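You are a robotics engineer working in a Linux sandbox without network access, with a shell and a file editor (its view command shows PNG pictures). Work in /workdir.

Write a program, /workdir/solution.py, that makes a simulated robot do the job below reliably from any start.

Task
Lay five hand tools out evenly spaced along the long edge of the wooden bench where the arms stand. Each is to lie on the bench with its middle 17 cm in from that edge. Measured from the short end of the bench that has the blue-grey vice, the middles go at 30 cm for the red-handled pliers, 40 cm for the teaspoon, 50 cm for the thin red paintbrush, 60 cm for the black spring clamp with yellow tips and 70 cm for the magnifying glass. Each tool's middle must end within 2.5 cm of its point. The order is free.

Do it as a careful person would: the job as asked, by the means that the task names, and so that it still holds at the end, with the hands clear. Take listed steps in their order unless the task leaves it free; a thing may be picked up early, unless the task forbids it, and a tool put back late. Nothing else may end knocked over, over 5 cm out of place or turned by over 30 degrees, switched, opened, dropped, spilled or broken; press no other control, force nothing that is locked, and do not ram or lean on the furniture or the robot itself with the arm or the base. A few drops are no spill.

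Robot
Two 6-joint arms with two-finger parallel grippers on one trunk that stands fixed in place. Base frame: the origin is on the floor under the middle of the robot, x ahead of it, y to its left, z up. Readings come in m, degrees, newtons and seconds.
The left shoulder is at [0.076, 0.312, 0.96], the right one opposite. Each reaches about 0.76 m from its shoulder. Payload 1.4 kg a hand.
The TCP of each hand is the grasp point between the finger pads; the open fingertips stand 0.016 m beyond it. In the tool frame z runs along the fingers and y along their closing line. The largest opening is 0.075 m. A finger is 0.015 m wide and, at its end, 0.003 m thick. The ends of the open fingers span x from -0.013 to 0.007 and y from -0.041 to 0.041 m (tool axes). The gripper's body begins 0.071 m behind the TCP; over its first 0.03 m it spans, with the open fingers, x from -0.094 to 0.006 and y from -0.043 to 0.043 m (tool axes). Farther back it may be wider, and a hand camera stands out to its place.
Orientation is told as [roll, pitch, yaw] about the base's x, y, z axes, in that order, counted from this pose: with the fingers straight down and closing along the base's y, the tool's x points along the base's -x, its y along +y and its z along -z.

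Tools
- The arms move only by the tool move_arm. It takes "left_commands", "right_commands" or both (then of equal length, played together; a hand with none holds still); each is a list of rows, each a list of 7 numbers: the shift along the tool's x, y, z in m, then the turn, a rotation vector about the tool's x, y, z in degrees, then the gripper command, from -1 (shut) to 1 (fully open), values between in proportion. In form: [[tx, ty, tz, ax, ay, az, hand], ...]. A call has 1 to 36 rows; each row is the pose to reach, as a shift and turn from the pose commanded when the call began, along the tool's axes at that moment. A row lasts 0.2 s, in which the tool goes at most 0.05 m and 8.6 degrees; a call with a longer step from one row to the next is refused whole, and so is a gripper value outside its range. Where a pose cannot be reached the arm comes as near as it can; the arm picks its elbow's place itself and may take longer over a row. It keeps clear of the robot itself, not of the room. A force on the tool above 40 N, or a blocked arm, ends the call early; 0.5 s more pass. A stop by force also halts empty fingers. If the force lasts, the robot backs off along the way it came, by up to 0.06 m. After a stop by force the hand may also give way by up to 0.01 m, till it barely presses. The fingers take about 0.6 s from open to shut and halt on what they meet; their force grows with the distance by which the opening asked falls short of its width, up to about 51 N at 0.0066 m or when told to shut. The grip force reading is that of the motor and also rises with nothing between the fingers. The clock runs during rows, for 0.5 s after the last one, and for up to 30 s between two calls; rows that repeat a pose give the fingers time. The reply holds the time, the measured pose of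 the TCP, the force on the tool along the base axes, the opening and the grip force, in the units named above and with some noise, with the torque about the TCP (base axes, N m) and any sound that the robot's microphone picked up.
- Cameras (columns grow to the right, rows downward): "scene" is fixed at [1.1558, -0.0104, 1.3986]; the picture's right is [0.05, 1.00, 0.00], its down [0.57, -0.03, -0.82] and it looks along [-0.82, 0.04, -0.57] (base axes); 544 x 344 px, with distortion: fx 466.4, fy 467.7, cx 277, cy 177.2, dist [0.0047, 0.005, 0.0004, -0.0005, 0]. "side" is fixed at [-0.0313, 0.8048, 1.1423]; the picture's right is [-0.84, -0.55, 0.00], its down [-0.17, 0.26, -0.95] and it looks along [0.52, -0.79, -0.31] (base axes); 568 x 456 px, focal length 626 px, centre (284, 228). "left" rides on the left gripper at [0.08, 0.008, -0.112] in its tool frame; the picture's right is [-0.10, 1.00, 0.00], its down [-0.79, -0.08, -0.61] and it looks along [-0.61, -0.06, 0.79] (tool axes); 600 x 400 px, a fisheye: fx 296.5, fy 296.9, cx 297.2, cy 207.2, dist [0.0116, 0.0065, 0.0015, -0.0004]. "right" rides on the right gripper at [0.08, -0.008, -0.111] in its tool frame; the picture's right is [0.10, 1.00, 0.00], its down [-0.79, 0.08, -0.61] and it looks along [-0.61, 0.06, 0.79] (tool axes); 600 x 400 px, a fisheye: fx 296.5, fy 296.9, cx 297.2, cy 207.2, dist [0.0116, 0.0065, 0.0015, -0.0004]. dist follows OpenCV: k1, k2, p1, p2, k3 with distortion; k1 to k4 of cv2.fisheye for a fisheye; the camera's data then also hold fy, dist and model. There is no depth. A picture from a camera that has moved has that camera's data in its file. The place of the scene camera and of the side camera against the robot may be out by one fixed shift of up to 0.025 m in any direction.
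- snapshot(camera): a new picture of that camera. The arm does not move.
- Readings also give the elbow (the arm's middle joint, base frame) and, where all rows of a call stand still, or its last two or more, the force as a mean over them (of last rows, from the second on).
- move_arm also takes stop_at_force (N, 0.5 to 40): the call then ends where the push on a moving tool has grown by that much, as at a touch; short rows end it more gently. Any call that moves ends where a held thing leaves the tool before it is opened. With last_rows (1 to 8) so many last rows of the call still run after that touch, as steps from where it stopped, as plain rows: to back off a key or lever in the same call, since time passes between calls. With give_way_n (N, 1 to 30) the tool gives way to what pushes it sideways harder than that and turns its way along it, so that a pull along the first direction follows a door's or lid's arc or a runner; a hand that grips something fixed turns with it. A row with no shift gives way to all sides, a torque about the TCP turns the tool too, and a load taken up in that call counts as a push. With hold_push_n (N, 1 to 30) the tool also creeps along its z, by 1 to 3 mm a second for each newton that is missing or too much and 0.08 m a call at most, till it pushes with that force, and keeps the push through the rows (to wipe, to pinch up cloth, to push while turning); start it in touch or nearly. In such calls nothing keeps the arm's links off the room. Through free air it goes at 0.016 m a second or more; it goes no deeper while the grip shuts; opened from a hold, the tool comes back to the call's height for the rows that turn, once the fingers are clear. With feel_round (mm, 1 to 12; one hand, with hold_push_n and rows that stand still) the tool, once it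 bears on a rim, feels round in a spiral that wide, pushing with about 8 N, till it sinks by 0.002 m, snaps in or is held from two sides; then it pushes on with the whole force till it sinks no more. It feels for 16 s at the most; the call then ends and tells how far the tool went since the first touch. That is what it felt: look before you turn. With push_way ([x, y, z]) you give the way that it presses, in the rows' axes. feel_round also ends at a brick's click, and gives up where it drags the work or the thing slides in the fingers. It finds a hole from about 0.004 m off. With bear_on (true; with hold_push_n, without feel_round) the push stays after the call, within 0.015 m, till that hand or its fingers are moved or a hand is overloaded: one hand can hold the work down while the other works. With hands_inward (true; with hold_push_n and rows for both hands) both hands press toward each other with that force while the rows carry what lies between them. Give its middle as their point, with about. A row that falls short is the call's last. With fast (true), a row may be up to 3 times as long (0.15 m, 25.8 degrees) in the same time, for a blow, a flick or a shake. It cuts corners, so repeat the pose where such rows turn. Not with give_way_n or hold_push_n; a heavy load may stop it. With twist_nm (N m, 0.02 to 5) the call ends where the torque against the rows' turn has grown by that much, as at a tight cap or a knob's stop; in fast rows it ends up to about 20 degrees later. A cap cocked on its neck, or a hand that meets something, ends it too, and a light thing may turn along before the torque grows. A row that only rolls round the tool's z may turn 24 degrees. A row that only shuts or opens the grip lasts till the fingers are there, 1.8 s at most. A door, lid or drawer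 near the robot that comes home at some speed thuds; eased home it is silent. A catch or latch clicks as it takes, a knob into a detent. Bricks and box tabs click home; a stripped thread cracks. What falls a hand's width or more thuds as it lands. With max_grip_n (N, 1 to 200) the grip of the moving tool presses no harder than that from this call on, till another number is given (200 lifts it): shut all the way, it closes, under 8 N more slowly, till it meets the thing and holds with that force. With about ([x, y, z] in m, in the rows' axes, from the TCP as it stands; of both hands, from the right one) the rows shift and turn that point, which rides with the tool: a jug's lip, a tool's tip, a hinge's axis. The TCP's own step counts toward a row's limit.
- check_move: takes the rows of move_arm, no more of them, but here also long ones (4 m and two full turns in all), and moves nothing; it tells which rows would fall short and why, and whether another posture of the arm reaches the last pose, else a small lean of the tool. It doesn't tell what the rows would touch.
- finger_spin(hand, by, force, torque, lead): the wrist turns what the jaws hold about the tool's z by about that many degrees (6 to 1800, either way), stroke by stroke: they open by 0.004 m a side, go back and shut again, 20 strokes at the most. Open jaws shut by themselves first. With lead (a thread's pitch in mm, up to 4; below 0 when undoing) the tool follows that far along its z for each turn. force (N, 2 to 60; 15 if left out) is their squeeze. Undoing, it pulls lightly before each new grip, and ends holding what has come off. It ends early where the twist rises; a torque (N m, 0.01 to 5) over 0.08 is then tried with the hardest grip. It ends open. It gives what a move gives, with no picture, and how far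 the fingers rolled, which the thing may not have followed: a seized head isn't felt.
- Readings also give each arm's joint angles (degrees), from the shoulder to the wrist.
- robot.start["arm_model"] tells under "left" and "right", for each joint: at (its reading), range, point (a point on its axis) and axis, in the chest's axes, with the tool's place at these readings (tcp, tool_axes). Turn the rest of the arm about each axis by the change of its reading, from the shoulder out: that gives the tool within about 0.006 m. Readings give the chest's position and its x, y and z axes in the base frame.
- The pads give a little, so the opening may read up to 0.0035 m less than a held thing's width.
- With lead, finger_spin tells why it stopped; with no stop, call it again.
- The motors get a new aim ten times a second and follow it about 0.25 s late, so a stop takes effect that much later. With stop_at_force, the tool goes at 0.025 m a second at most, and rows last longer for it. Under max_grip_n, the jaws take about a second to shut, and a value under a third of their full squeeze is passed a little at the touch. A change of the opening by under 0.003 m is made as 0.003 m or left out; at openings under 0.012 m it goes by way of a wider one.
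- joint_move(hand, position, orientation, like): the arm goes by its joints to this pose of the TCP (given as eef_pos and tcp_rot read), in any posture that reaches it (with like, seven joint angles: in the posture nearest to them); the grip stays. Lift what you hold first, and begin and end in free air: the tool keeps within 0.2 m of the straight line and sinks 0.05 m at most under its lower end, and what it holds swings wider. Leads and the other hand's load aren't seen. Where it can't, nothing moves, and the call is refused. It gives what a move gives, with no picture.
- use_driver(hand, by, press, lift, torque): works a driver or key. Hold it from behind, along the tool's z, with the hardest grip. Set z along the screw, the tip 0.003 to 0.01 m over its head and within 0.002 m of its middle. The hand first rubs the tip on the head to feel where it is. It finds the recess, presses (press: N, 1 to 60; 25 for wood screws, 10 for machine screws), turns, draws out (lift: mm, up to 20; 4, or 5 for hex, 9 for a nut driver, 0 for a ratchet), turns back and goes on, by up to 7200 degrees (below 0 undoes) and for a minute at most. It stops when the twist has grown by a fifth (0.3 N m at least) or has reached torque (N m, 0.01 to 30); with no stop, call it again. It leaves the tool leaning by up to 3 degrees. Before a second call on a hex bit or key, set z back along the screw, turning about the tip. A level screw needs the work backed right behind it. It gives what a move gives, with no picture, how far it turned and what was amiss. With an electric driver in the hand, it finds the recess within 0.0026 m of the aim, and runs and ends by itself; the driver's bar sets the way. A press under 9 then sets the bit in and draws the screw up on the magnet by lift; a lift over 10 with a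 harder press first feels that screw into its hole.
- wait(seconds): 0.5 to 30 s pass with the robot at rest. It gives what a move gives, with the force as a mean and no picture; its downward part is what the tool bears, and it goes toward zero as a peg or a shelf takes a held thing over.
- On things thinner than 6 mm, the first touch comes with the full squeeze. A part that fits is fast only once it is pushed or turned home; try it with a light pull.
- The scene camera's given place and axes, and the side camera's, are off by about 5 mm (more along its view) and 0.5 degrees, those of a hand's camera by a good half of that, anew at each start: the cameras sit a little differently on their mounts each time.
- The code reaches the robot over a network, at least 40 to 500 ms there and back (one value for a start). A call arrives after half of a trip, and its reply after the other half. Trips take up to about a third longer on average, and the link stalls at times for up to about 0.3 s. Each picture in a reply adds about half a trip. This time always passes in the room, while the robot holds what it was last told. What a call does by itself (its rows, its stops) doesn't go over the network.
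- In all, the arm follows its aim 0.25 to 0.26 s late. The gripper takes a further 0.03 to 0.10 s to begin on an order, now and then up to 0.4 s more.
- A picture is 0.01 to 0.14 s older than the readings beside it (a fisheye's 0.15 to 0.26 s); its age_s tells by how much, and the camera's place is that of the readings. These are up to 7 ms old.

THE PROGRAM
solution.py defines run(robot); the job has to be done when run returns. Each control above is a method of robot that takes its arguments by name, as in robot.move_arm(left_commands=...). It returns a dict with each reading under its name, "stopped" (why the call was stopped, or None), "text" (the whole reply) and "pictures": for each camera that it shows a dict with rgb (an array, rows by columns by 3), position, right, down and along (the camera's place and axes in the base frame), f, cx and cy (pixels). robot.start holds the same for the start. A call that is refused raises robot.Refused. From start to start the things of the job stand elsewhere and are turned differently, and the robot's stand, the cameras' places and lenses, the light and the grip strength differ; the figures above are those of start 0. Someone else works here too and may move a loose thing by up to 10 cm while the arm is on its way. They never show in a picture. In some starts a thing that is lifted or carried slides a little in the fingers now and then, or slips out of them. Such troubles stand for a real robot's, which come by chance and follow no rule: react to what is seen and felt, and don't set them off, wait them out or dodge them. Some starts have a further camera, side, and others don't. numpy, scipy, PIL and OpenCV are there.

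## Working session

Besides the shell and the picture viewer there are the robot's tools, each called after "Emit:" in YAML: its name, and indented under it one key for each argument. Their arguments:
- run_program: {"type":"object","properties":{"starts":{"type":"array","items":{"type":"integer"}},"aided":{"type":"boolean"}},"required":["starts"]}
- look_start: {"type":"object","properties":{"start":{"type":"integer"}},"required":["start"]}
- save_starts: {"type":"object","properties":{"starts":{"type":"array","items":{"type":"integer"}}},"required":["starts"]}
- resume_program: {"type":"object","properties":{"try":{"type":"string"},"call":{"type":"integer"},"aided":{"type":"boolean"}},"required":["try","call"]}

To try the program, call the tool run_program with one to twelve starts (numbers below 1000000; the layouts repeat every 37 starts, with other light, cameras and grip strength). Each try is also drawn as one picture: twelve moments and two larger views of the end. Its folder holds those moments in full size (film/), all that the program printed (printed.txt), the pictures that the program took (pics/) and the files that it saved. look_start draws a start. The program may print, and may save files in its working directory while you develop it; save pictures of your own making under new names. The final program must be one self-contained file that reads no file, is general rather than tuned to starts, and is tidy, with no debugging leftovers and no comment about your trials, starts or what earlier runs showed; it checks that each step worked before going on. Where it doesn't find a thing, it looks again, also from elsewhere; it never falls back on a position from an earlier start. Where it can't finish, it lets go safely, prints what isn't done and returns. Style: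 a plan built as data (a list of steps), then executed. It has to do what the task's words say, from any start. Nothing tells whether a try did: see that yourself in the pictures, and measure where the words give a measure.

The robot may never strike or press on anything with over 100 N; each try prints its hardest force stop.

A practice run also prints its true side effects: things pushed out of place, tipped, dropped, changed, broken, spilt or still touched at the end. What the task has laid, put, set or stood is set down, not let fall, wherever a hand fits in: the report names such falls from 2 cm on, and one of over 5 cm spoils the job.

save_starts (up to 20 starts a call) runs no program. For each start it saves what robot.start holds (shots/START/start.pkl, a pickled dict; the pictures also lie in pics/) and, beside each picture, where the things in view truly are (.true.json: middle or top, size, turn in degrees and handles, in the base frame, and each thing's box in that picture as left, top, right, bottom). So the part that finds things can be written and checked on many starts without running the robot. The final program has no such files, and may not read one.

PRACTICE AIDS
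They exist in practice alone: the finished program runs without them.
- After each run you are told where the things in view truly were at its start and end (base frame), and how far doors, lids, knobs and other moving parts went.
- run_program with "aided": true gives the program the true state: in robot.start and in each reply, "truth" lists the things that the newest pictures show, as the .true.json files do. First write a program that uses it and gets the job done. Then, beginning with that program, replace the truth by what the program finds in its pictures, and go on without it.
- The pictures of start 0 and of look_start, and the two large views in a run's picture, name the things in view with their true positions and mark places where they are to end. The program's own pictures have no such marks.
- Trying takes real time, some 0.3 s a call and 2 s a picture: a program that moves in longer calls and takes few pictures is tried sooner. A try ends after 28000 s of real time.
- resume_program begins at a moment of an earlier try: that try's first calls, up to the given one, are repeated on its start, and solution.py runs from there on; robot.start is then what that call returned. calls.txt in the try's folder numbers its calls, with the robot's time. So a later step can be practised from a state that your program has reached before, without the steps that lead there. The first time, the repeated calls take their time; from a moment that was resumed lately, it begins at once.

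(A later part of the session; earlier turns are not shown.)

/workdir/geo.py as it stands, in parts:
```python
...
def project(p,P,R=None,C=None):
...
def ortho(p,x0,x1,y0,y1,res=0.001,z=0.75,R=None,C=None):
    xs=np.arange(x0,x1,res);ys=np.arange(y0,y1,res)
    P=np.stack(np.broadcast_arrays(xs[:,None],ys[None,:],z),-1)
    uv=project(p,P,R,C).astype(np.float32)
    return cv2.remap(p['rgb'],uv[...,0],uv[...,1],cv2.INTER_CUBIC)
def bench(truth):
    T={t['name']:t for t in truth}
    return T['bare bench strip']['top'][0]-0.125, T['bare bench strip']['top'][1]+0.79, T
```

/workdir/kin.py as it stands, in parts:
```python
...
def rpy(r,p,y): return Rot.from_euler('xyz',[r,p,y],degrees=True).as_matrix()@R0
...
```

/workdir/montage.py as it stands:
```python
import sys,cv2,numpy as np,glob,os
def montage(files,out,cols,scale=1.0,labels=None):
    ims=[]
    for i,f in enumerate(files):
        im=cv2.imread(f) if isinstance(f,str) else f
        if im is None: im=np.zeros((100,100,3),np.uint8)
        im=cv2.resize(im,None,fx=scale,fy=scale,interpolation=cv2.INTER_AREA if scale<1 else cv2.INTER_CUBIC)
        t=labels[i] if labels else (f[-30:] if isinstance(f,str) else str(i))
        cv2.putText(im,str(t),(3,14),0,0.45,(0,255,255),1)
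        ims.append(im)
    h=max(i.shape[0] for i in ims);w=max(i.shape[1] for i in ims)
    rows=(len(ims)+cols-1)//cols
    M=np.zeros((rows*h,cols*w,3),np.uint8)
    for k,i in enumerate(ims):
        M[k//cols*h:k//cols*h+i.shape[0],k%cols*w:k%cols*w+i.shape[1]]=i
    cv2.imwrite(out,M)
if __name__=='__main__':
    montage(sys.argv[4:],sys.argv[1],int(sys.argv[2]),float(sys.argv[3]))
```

View /workdir/v/a.png

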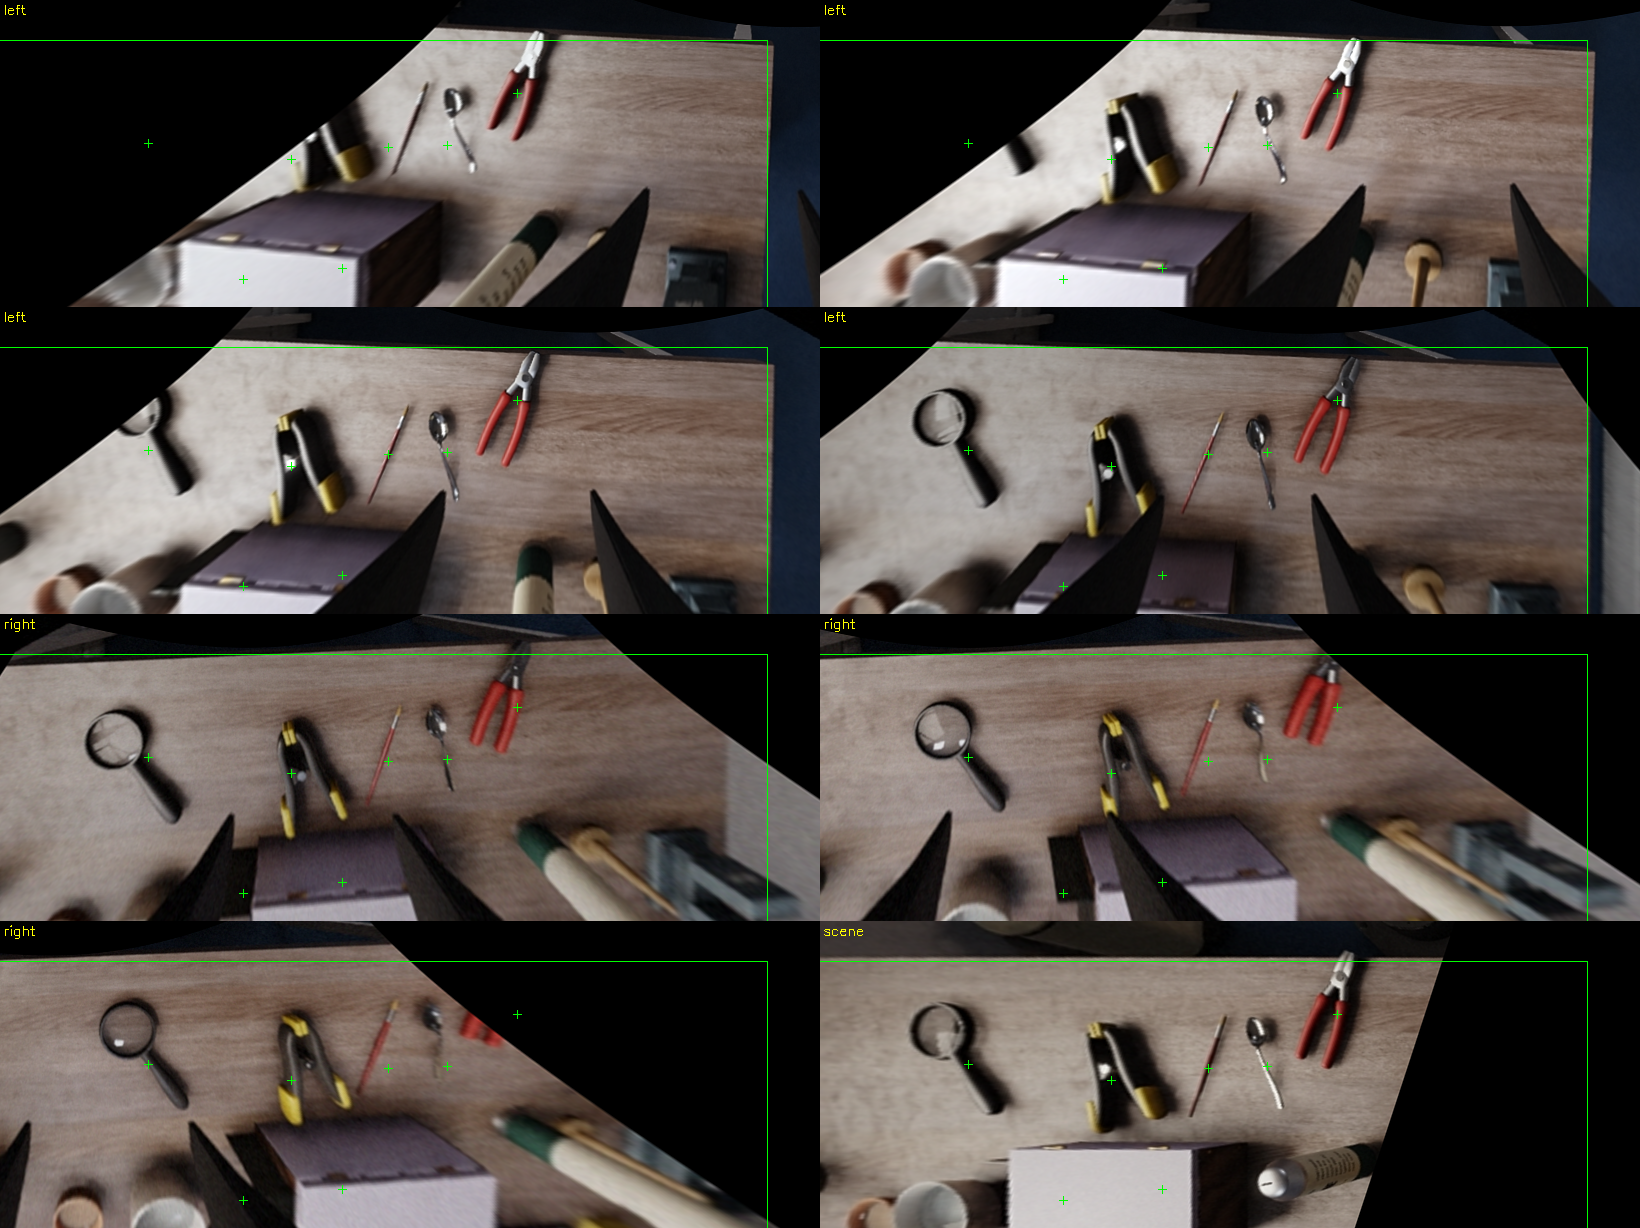

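```bash
cd /workdir; python3 - <<'E'
from geo import *
from montage import montage
ims=[];lab=[]
for s,idx in((1,(1,3,4,5)),(9,(1,4)),(0,(2,5))):
    L=pickle.load(open(f'runs/003_start{s}/log.pkl','rb'))
    xe,ye,T=bench(L[0]['r']['truth'])
    E=[e for e in L[1:] if e['tag'] in('survey','scene')]
    for i in idx:
        e=E[i]
        im=ortho(e['pic'],xe-0.03,xe+0.33,ye-0.9,ye+0.0,0.001)
        g=np.log(im.astype(np.float32).mean(2)+5)
        h=cv2.GaussianBlur(g,(0,0),1.2)-cv2.GaussianBlur(g,(0,0),7)
        ims.append(cv2.cvtColor(np.clip(128+h*1200,0,255).astype(np.uint8),cv2.COLOR_GRAY2BGR));lab.append(f'{s} {e["cam"]}')
montage(ims,'v/a.png',2,1,lab)
E
```

```text
(no output)
```

View /workdir/v/a.png

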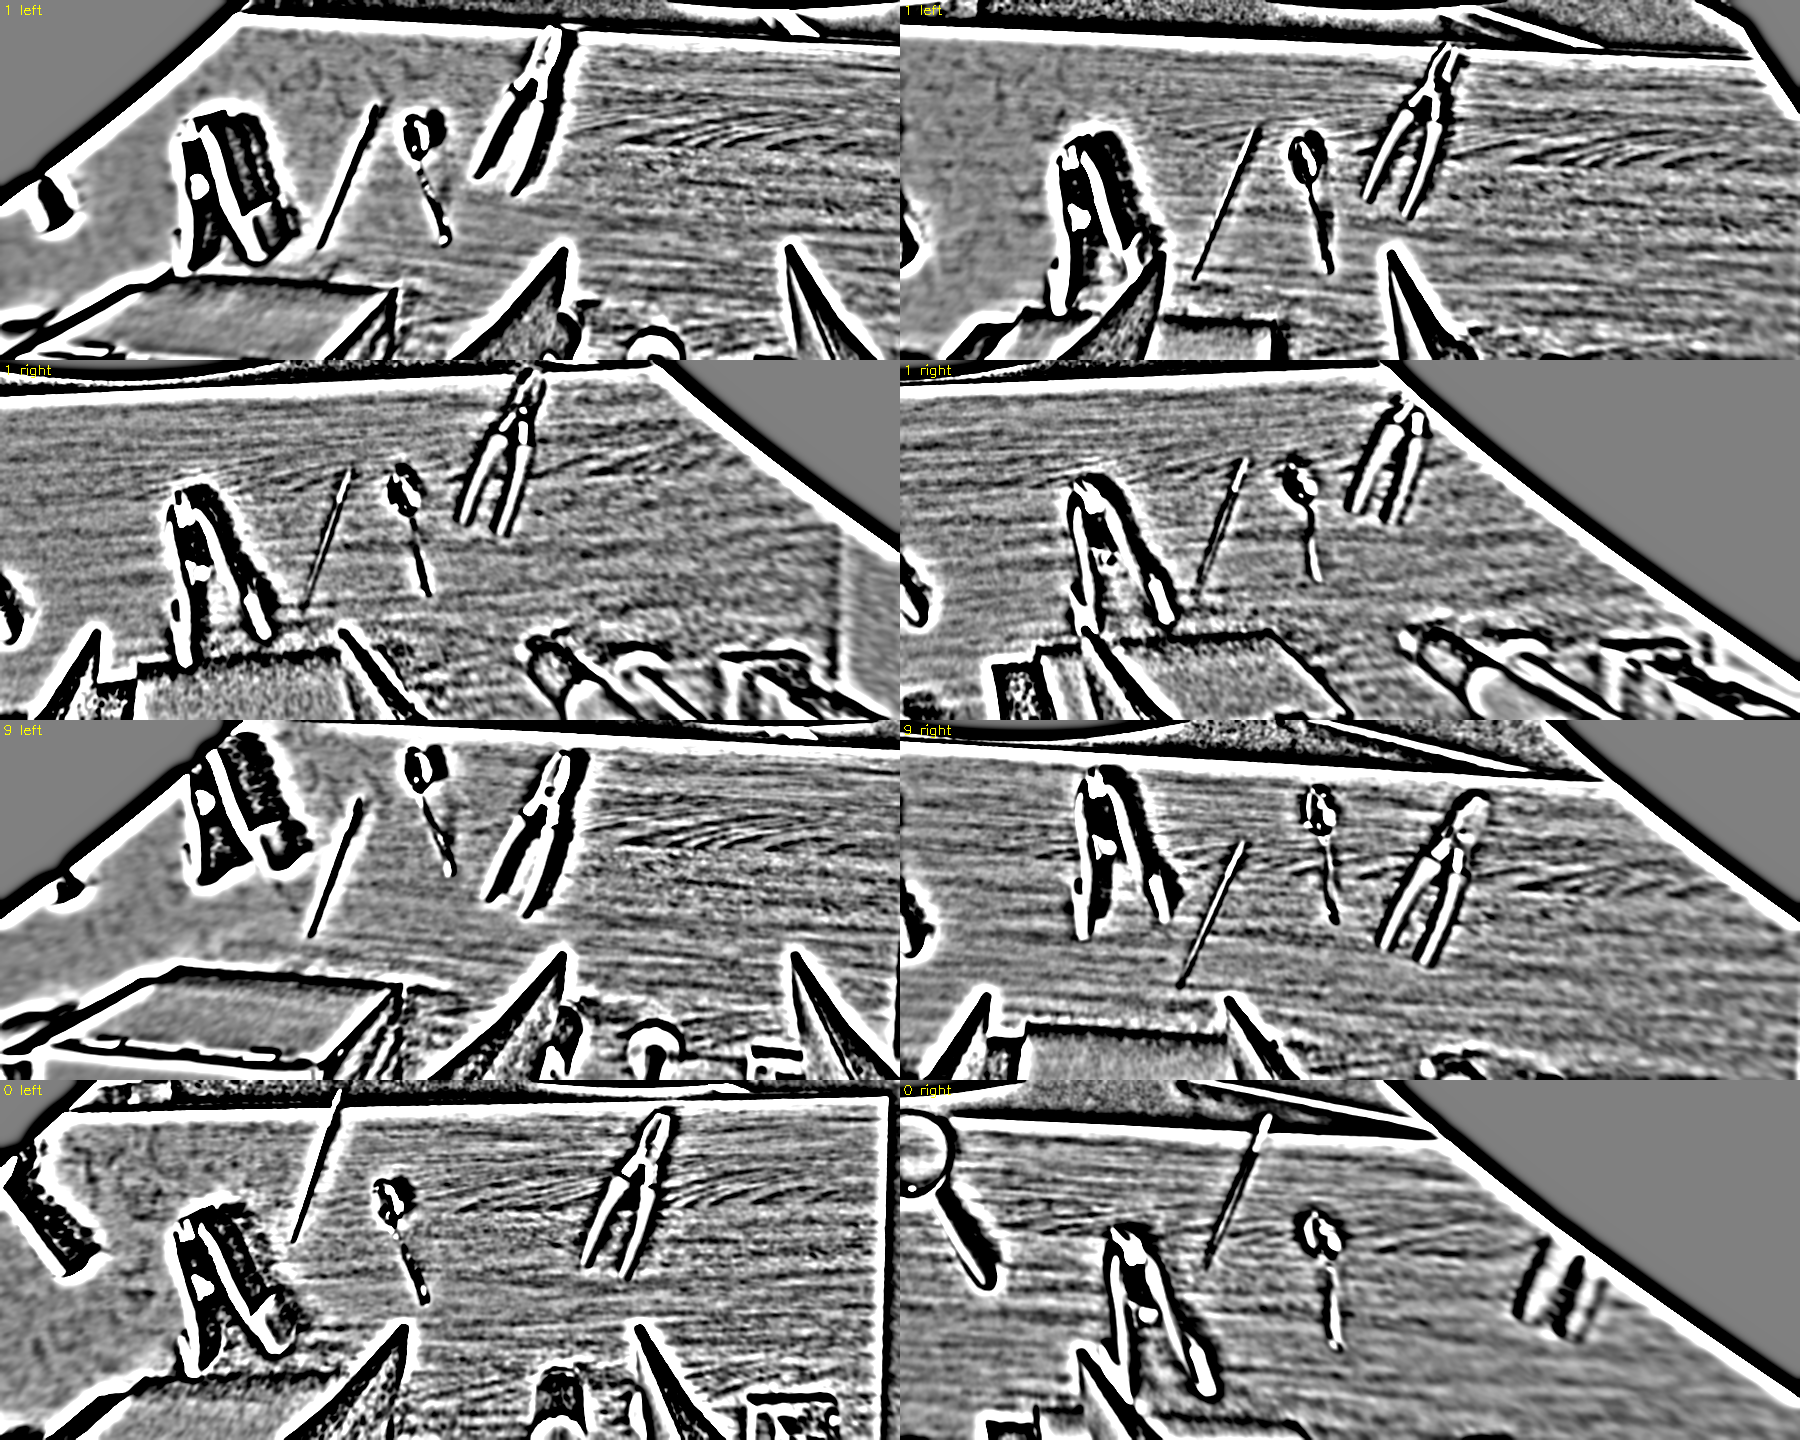

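```bash
cd /workdir; python3 - <<'E'
from geo import *
from montage import montage
ims=[];lab=[]
for s,idx in((1,(2,3,4)),(3,(3,4)),(8,(1,))):
    L=pickle.load(open(f'runs/003_start{s}/log.pkl','rb'))
    E=[e for e in L[1:] if e['tag']=='side']
    for i in idx:
        e=E[i]
        im=(255*(e['pic']['rgb']/255.)**0.6).astype(np.uint8)[...,::-1].copy()
        ims.append(im);lab.append(f'{s} {i}')
montage(ims,'v/a.png',3,1.1,lab)
E
```

```text
(no output)
```

View /workdir/v/a.png

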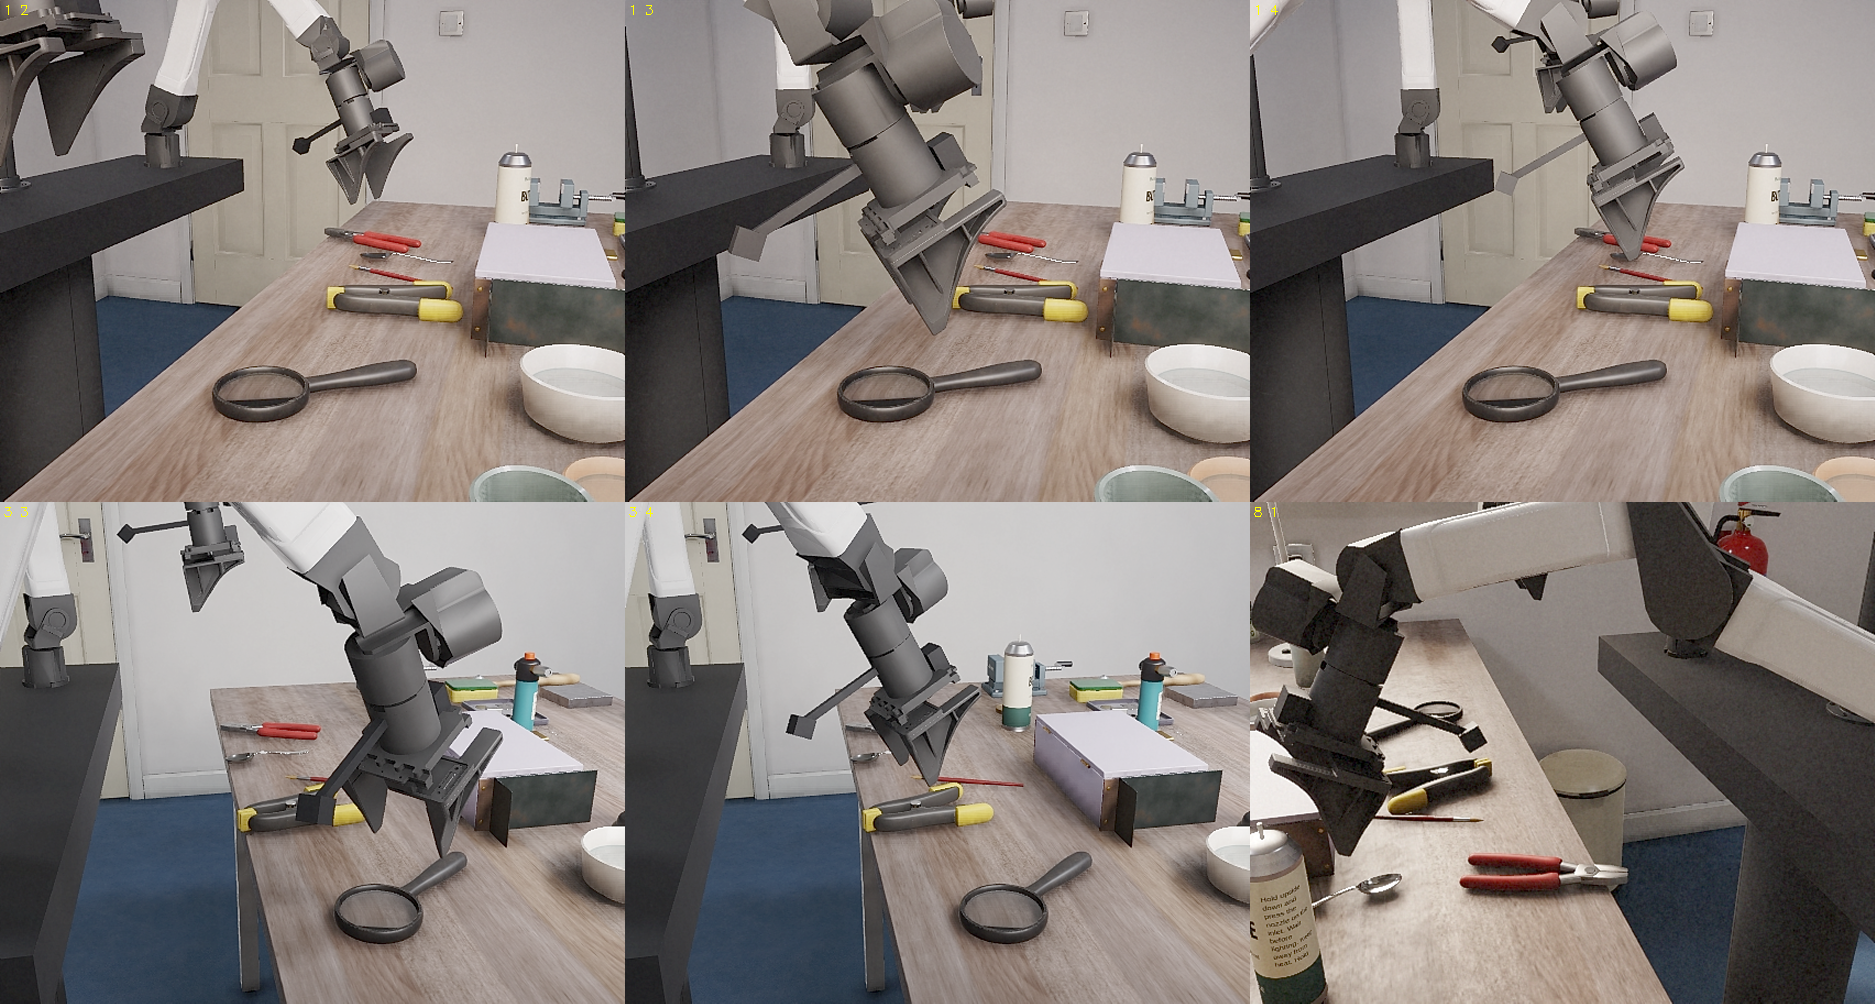

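```bash
cd /workdir; cat > toolview.py <<'E'
from geo import *
def toolview(p,c,yaw,z,R=None,C=None,res=0.00025,L=0.12,W=0.065):
    u=np.array([np.cos(yaw),np.sin(yaw)]);v=np.array([-u[1],u[0]])
    a=np.arange(-L,L,res);b=np.arange(-W,W,res)
    P=np.array(c[:2])+a[None,:,None]*u-b[:,None,None]*v
    P=np.concatenate([P,np.full(P.shape[:2]+(1,),z)],-1)
    uv=project(p,P,R,C).astype(np.float32)
    im=cv2.remap(p['rgb'],uv[...,0],uv[...,1],cv2.INTER_CUBIC)
    im=(255*(im/255.)**0.75).astype(np.uint8)[...,::-1].copy()
    for k in range(-120,121,10):
        x=int((k/1000+L)/res);cv2.line(im,(x,0),(x,12 if k%50 else im.shape[0]),(255,255,0),1)
        y=int((k/1000+W)/res);cv2.line(im,(0,y),(12 if k%50 else im.shape[1],y),(255,255,0),1)
    return im
E
python3 - <<'E'
from toolview import *
from montage import montage
ims=[];lab=[]
best={}
for s in (0,1,3,5,8,9):
    L=pickle.load(open(f'runs/003_start{s}/log.pkl','rb'))
    xe,ye,T=bench(L[0]['r']['truth'])
    for e in L[1:]:
        if e['cam'] in('left','right') and e['tag']=='survey':
            for n in ['pliers','teaspoon','flux brush','spring clamp','magnifying glass']:
                d=np.array(T[n]['centre'])-e['pic']['position']
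                best.setdefault(n,[]).append((abs(d[0])+3*abs(d[1]),s,e,T[n]))
for n,l in best.items():
    l.sort(key=lambda a:a[0])
    for _,s,e,t in l[:2]:
        ims.append(toolview(e['pic'],t['centre'],np.radians(t['yaw']+180),t['centre'][2],res=0.0003));lab.append(f'{s} {n} {_:.2f}')
montage(ims,'v/a.png',2,1,lab)
E
```

```text
(no output)
```

View /workdir/v/a.png

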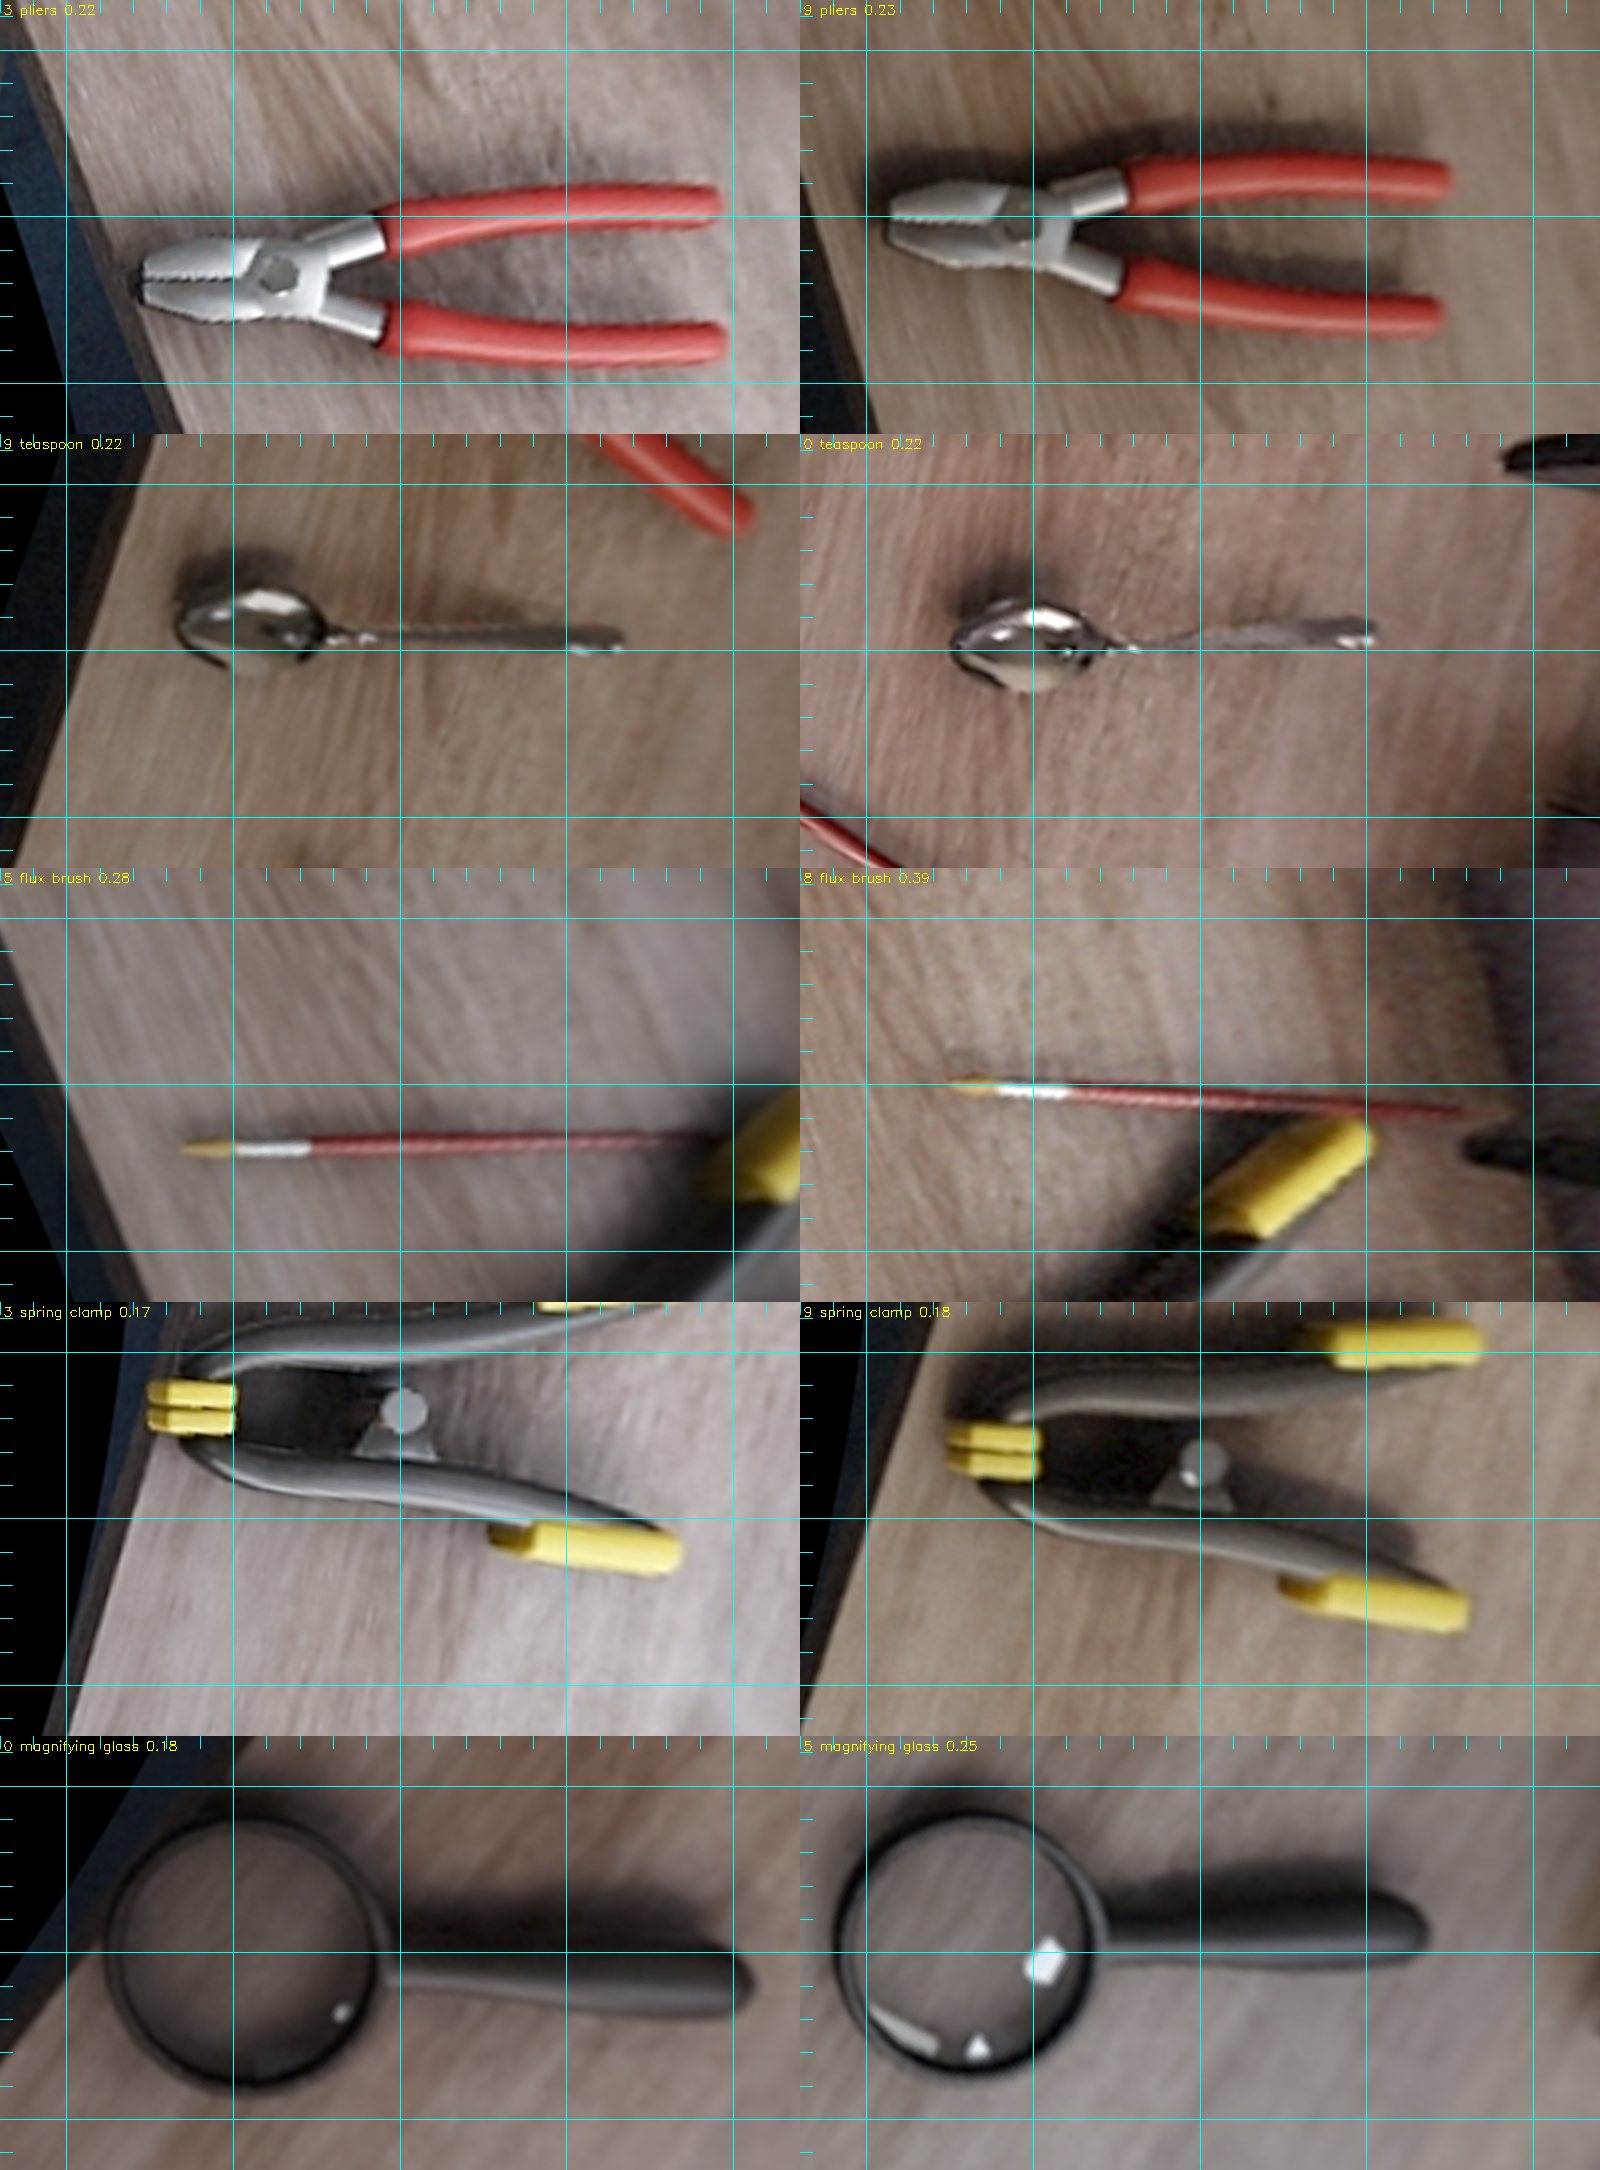

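```bash
cd /workdir; cat > vis.py <<'E'
import cv2
import numpy as np
from scipy.spatial.transform import Rotation as Rot

TOP = 0.75

def ring(a, radius, z, r, h, n=12):
    return [(a + radius * np.cos(t), radius * np.sin(t), z, r, h) for t in np.linspace(0, np.pi, n + 1)]

# Shapes in mm, one half of each: chains of ellipsoids (along, across, height, radius, half height).
SHAPES = {
    'pliers': [
        ('steel', [(-82, 0, 8, 5, 3), (-63, 0, 8, 12, 4), (-43, 0, 8, 12, 5)]),
        ('steel', [(-35, 5, 8, 5.5, 5), (-16, 12.5, 8, 5.5, 5)]),
        ('red', [(-8, 14.5, 8, 7, 8), (20, 19, 8, 6.5, 7.5), (50, 20.8, 8, 6.5, 7.5), (81, 20.7, 8, 6, 7)])],
    'teaspoon': [
        ('steel', [(-26, 0, 11, 2, 1), (-10, 0, 13, 2, 1), (25, 0, 9, 3.5, 1), (66, 0, 2, 4, 1)]),
        ('steel', [(-63, 0, 8, 7, 1), (-53, 0, 7, 13, 4), (-46, 0, 7, 14.5, 5), (-39, 0, 8, 13, 4), (-31, 0, 9, 7, 1)])],
    'paintbrush': [
        ('yellow', [(-80, 0, 3, 0.8, 0.8), (-70, 0, 3, 2.7, 2.7), (-65, 0, 3, 2.3, 2.3)]),
        ('steel', [(-62, 0, 3, 2.3, 2.3), (-44, 0, 3, 2.8, 2.8)]),
        ('red', [(-41, 0, 3, 2.8, 2.8), (-10, 0, 3.4, 3.4, 3.4), (79, 0, 2, 1.8, 1.8)])],
    'clamp': [
        ('black', [(-62, 10, 12, 5, 9), (-46, 18, 12, 5.5, 11), (-20, 20.5, 12, 5.5, 11), (0, 22.5, 12, 5.5, 11),
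                   (30, 27.5, 12, 5.5, 11), (64, 35, 12, 4.5, 9)]),
        ('black', [(0, 0, 12, 7, 10), (0, 16, 12, 10, 6)]),
        ('yellow', [(-72, 4, 12, 4, 12), (-56, 4, 12, 4, 12)]),
        ('yellow', [(41, 35, 12, 5, 12), (71, 38.5, 12, 5, 12)])],
    'magnifier': [
        ('black', ring(-53.5, 39, 7, 2.5, 6)),
        ('black', [(-10, 0, 8, 6, 6), (15, 0, 8, 6.5, 6.5), (60, 0, 9, 9, 9), (86, 0, 9, 9, 9)])],
}
COLOURS = ('red', 'yellow', 'black', 'steel')

def unit(angle):
    return np.array([np.cos(angle), np.sin(angle)])

def turn2(angle):
    c, s = np.cos(angle), np.sin(angle)
    return np.array([[c, -s], [s, c]])

def blur(a, sigma):
    return cv2.GaussianBlur(a, (0, 0), sigma)

def ramp(a, lo, hi):
    return np.clip((a - lo) / (hi - lo), 0, 1)

class View:
    def __init__(self, pic, tcp=None, axes=None, opening=0.075):
        self.pic = pic
        self.R = Rot.from_matrix(np.array([pic['right'], pic['down'], pic['along']], float).T).as_matrix()
        self.C = np.array(pic['position'], float)
        self.rgb = pic['rgb'].astype(np.float32)
        self.clear = np.ones(self.rgb.shape[:2], np.uint8)
        if tcp is not None:
            parts = [[(x, s * (opening / 2 + y), z) for x, z, thick in
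                      [(0.007, 0.018, 0.004), (-0.005, 0.018, 0.004), (0.008, -0.06, 0.016), (-0.094, -0.062, 0.016)] for y in (-0.001, thick)] for s in (-1, 1)]
            parts.append([(x, y, z) for x in (-0.094, 0.008) for y in (-0.055, 0.055) for z in (-0.062, -0.12)])
            for part in parts:
                part = np.array(part)
                t = np.linspace(0, 1, 8)[:, None, None, None]
                uv = self.project(tcp + (part[:, None] * t + part * (1 - t)).reshape(-1, 3) @ axes.T)
                cv2.fillConvexPoly(self.clear, cv2.convexHull(uv.round().astype(np.int32)), 0)
            v, u = np.indices(self.clear.shape)
            self.clear[np.hypot(u - 299.5, v - 199.5) > 325] = 0

    def project(self, points):
        p = self.pic
        q = (points - self.C) @ self.R
        k = p.get('dist', np.zeros(5))
        r = np.hypot(q[..., 0], q[..., 1]) + 1e-9
        if p.get('model') == 'fisheye':
            t = np.arctan2(r, q[..., 2])
            t = t * np.polyval([*k[::-1], 1], t * t)
        else:
            t = np.minimum(r / np.maximum(q[..., 2], 1e-6), 3)
            t = t * np.polyval([k[4], k[1], k[0], 1], t * t)
        return q[..., :2] * (t / r)[..., None] * [p['f'], p.get('fy', p['f'])] + [p['cx'], p['cy']]

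class Plan:
    """A view rectified onto a level plane."""
    def __init__(self, view, lo, hi, res, z=TOP + 0.008):
        self.view, self.lo, self.res, self.z = view, np.array(lo, float), res, z
        xs, ys = (np.arange(a, b, res) for a, b in zip(lo, hi))
        grid = np.stack(np.broadcast_arrays(xs[:, None], ys[None], z), -1)
        uv = view.project(grid).astype(np.float32)
        self.rgb = cv2.remap(view.rgb, uv, None, cv2.INTER_CUBIC, borderMode=cv2.BORDER_REPLICATE).clip(0)
        self.seen = cv2.erode(cv2.remap(view.clear, uv, None, cv2.INTER_NEAREST), np.ones((5, 5))) > 0
        self.slope = np.linalg.norm(grid[..., :2] - view.C[:2], axis=-1) / (view.C[2] - z)
        self.C = view.C.copy()
        self.features()

    def features(self):
        r, g, b = np.moveaxis(np.log(blur(self.rgb, 0.7) + 12), -1, 0)
        lab = np.dstack([(r + g + b) / 3, r - g, g - b])
        k = max(1, round(0.005 / self.res))
        small = cv2.resize(lab, None, fx=1 / k, fy=1 / k, interpolation=cv2.INTER_AREA)
        seen = cv2.resize(self.seen.astype(np.uint8), small.shape[1::-1], interpolation=cv2.INTER_NEAREST) > 0
        if seen.any():
            from scipy import ndimage
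            small = small[tuple(ndimage.distance_transform_edt(~seen, return_distances=False, return_indices=True))]
        zero, gain = np.array([2.4, -0.6, -0.6], np.float32), np.array([78, 200, 200], np.float32)
        ground = cv2.medianBlur(((small - zero) * gain).clip(0, 255).astype(np.uint8), 21) / gain + zero
        self.ground = cv2.resize(blur(ground, 1.5), lab.shape[1::-1])
        self.lab = lab
        light, red, yellow = np.moveaxis(lab - self.ground, -1, 0)
        self.maps = dict(red=ramp(red, 0.08, 0.35), yellow=ramp(yellow - red, 0.12, 0.45), black=ramp(-light - 2 * red, 0.15, 0.7),
                         steel=ramp(np.abs(light) - 2.5 * red - yellow.clip(0), 0.1, 0.5))
        self.maps['black'] *= 1 - self.maps['red']
        smooth = blur(lab, max(0.5, 0.0008 / self.res)) * np.array([1, 2, 1.5], np.float32)
        gx, gy = np.gradient(smooth, self.res * 1000, axis=(0, 1))
        energy = (gx * gx + gy * gy).sum(-1) + EDGE ** 2
        self.maps['cos'] = (gx * gx - gy * gy).sum(-1) / energy
        self.maps['sin'] = (2 * gx * gy).sum(-1) / energy
        for m in self.maps.values():
            m *= self.seen
EDGE = 0.04

def draw(name, yaw, res, lean=(0, 0), z=0.008, size=0.115, fine=2):
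    """Masks by colour of a tool lying at this yaw; lean: shift per height as the camera sees it."""
    n = int(size / res) * 2 + 1
    label = np.zeros((n * fine, n * fine), np.uint8)
    circle = np.array([unit(t) for t in np.linspace(0, 2 * np.pi, 16, endpoint=False)])
    lean = np.array(lean, float)
    along = circle @ lean
    for colour, chain in SHAPES[name]:
        for side in (-1, 1):
            outlines = []
            for a, b, up, r, h in np.array(chain) / 1000:
                support = (r * r * circle + h * h * along[:, None] * lean) / np.sqrt(r * r + (h * along) ** 2)[:, None]
                outlines.append(turn2(yaw) @ (a, side * b) + lean * (up - z) + support)
            for pair in zip(outlines, outlines[1:]):
                pts = (np.vstack(pair)[:, ::-1] / res * fine + (n * fine - 1) / 2) * 16
                cv2.fillConvexPoly(label, cv2.convexHull(pts.round().astype(np.int32)), COLOURS.index(colour) + 1, shift=4)
    return {c: cv2.resize((label == i + 1).astype(np.float32), (n, n), interpolation=cv2.INTER_AREA)
            for i, c in enumerate(COLOURS) if (label == i + 1).any()}

WEIGHTS = {'pliers': dict(red=0.5, steel=0.1, edge=0.4), 'teaspoon': dict(steel=0.4, edge=0.6, red=-0.6, yellow=-0.3),
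           'paintbrush': dict(red=0.5, steel=0.05, yellow=0.1, edge=0.35), 'clamp': dict(yellow=0.4, black=0.25, edge=0.35),
           'magnifier': dict(black=0.45, edge=0.55)}

def template(name, yaw, res, lean=(0, 0)):
    masks = draw(name, yaw, res, lean, fine=3)
    body = sum(masks.values())
    out = {}
    weights = WEIGHTS[name]
    for colour, w in weights.items():
        if colour in masks:
            m = masks[colour]
            near = blur(m, 0.006 / res) * (1 - blur(body, 0.0015 / res) * 2).clip(0)
            out[colour] = w * (m / m.sum() - near / near.sum())
        elif colour != 'edge':
            out[colour] = w * body / body.sum()
    gx, gy = np.gradient(blur(body, max(0.6, 0.001 / res)))
    total = (gx * gx + gy * gy).sum() / weights['edge']
    out['cos'], out['sin'] = (gx * gx - gy * gy) / total, 2 * gx * gy / total
    return out, body
E
python3 - <<'E'
from vis import *
from kin import rpy
import pickle
from geo import bench
from montage import montage
ims=[];lab=[]
L=pickle.load(open('runs/003_start1/log.pkl','rb'))
def mk(e):
    s=e['side'];r=e['r']
    if e['cam'] in('left','right'): return View(e['pic'],np.array(r[s+'_eef_pos']),rpy(*r[s+'_tcp_rot']),r[s+'_gripper_width'])
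    return View(e['pic'])
E=[e for e in L[1:] if e['tag']=='survey']
for e in (E[1],E[5]):
    v=mk(e);im=(255*(v.rgb/255)**0.6).astype(np.uint8)[...,::-1].copy()
    c,_=cv2.findContours(v.clear,cv2.RETR_LIST,cv2.CHAIN_APPROX_NONE);cv2.drawContours(im,c,-1,(0,255,0));ims.append(im)
for s,idx in((1,(2,4)),(9,(3,4)),(0,(2,4))):
    L=pickle.load(open(f'runs/003_start{s}/log.pkl','rb'))
    xe,ye,T=bench(L[0]['r']['truth'])
    E=[e for e in L[1:] if e['tag']=='survey']
    for i in idx:
        P=Plan(mk(E[i]),(xe-0.03,ye-1.05),(xe+0.33,ye-0.15),0.0015)
        m=P.maps
        ims.append((np.dstack([np.maximum(m['black'],0),m['yellow'],m['red']])*255).astype(np.uint8))
        ims.append((np.dstack([m['steel']*0.7,np.hypot(m['cos'],m['sin']),np.hypot(m['cos'],m['sin'])])*255).astype(np.uint8))
montage(ims[:2],'v/b.png',2,1)
montage(ims[2:],'v/a.png',2,1.3)
E
```

```text
(no output)
```

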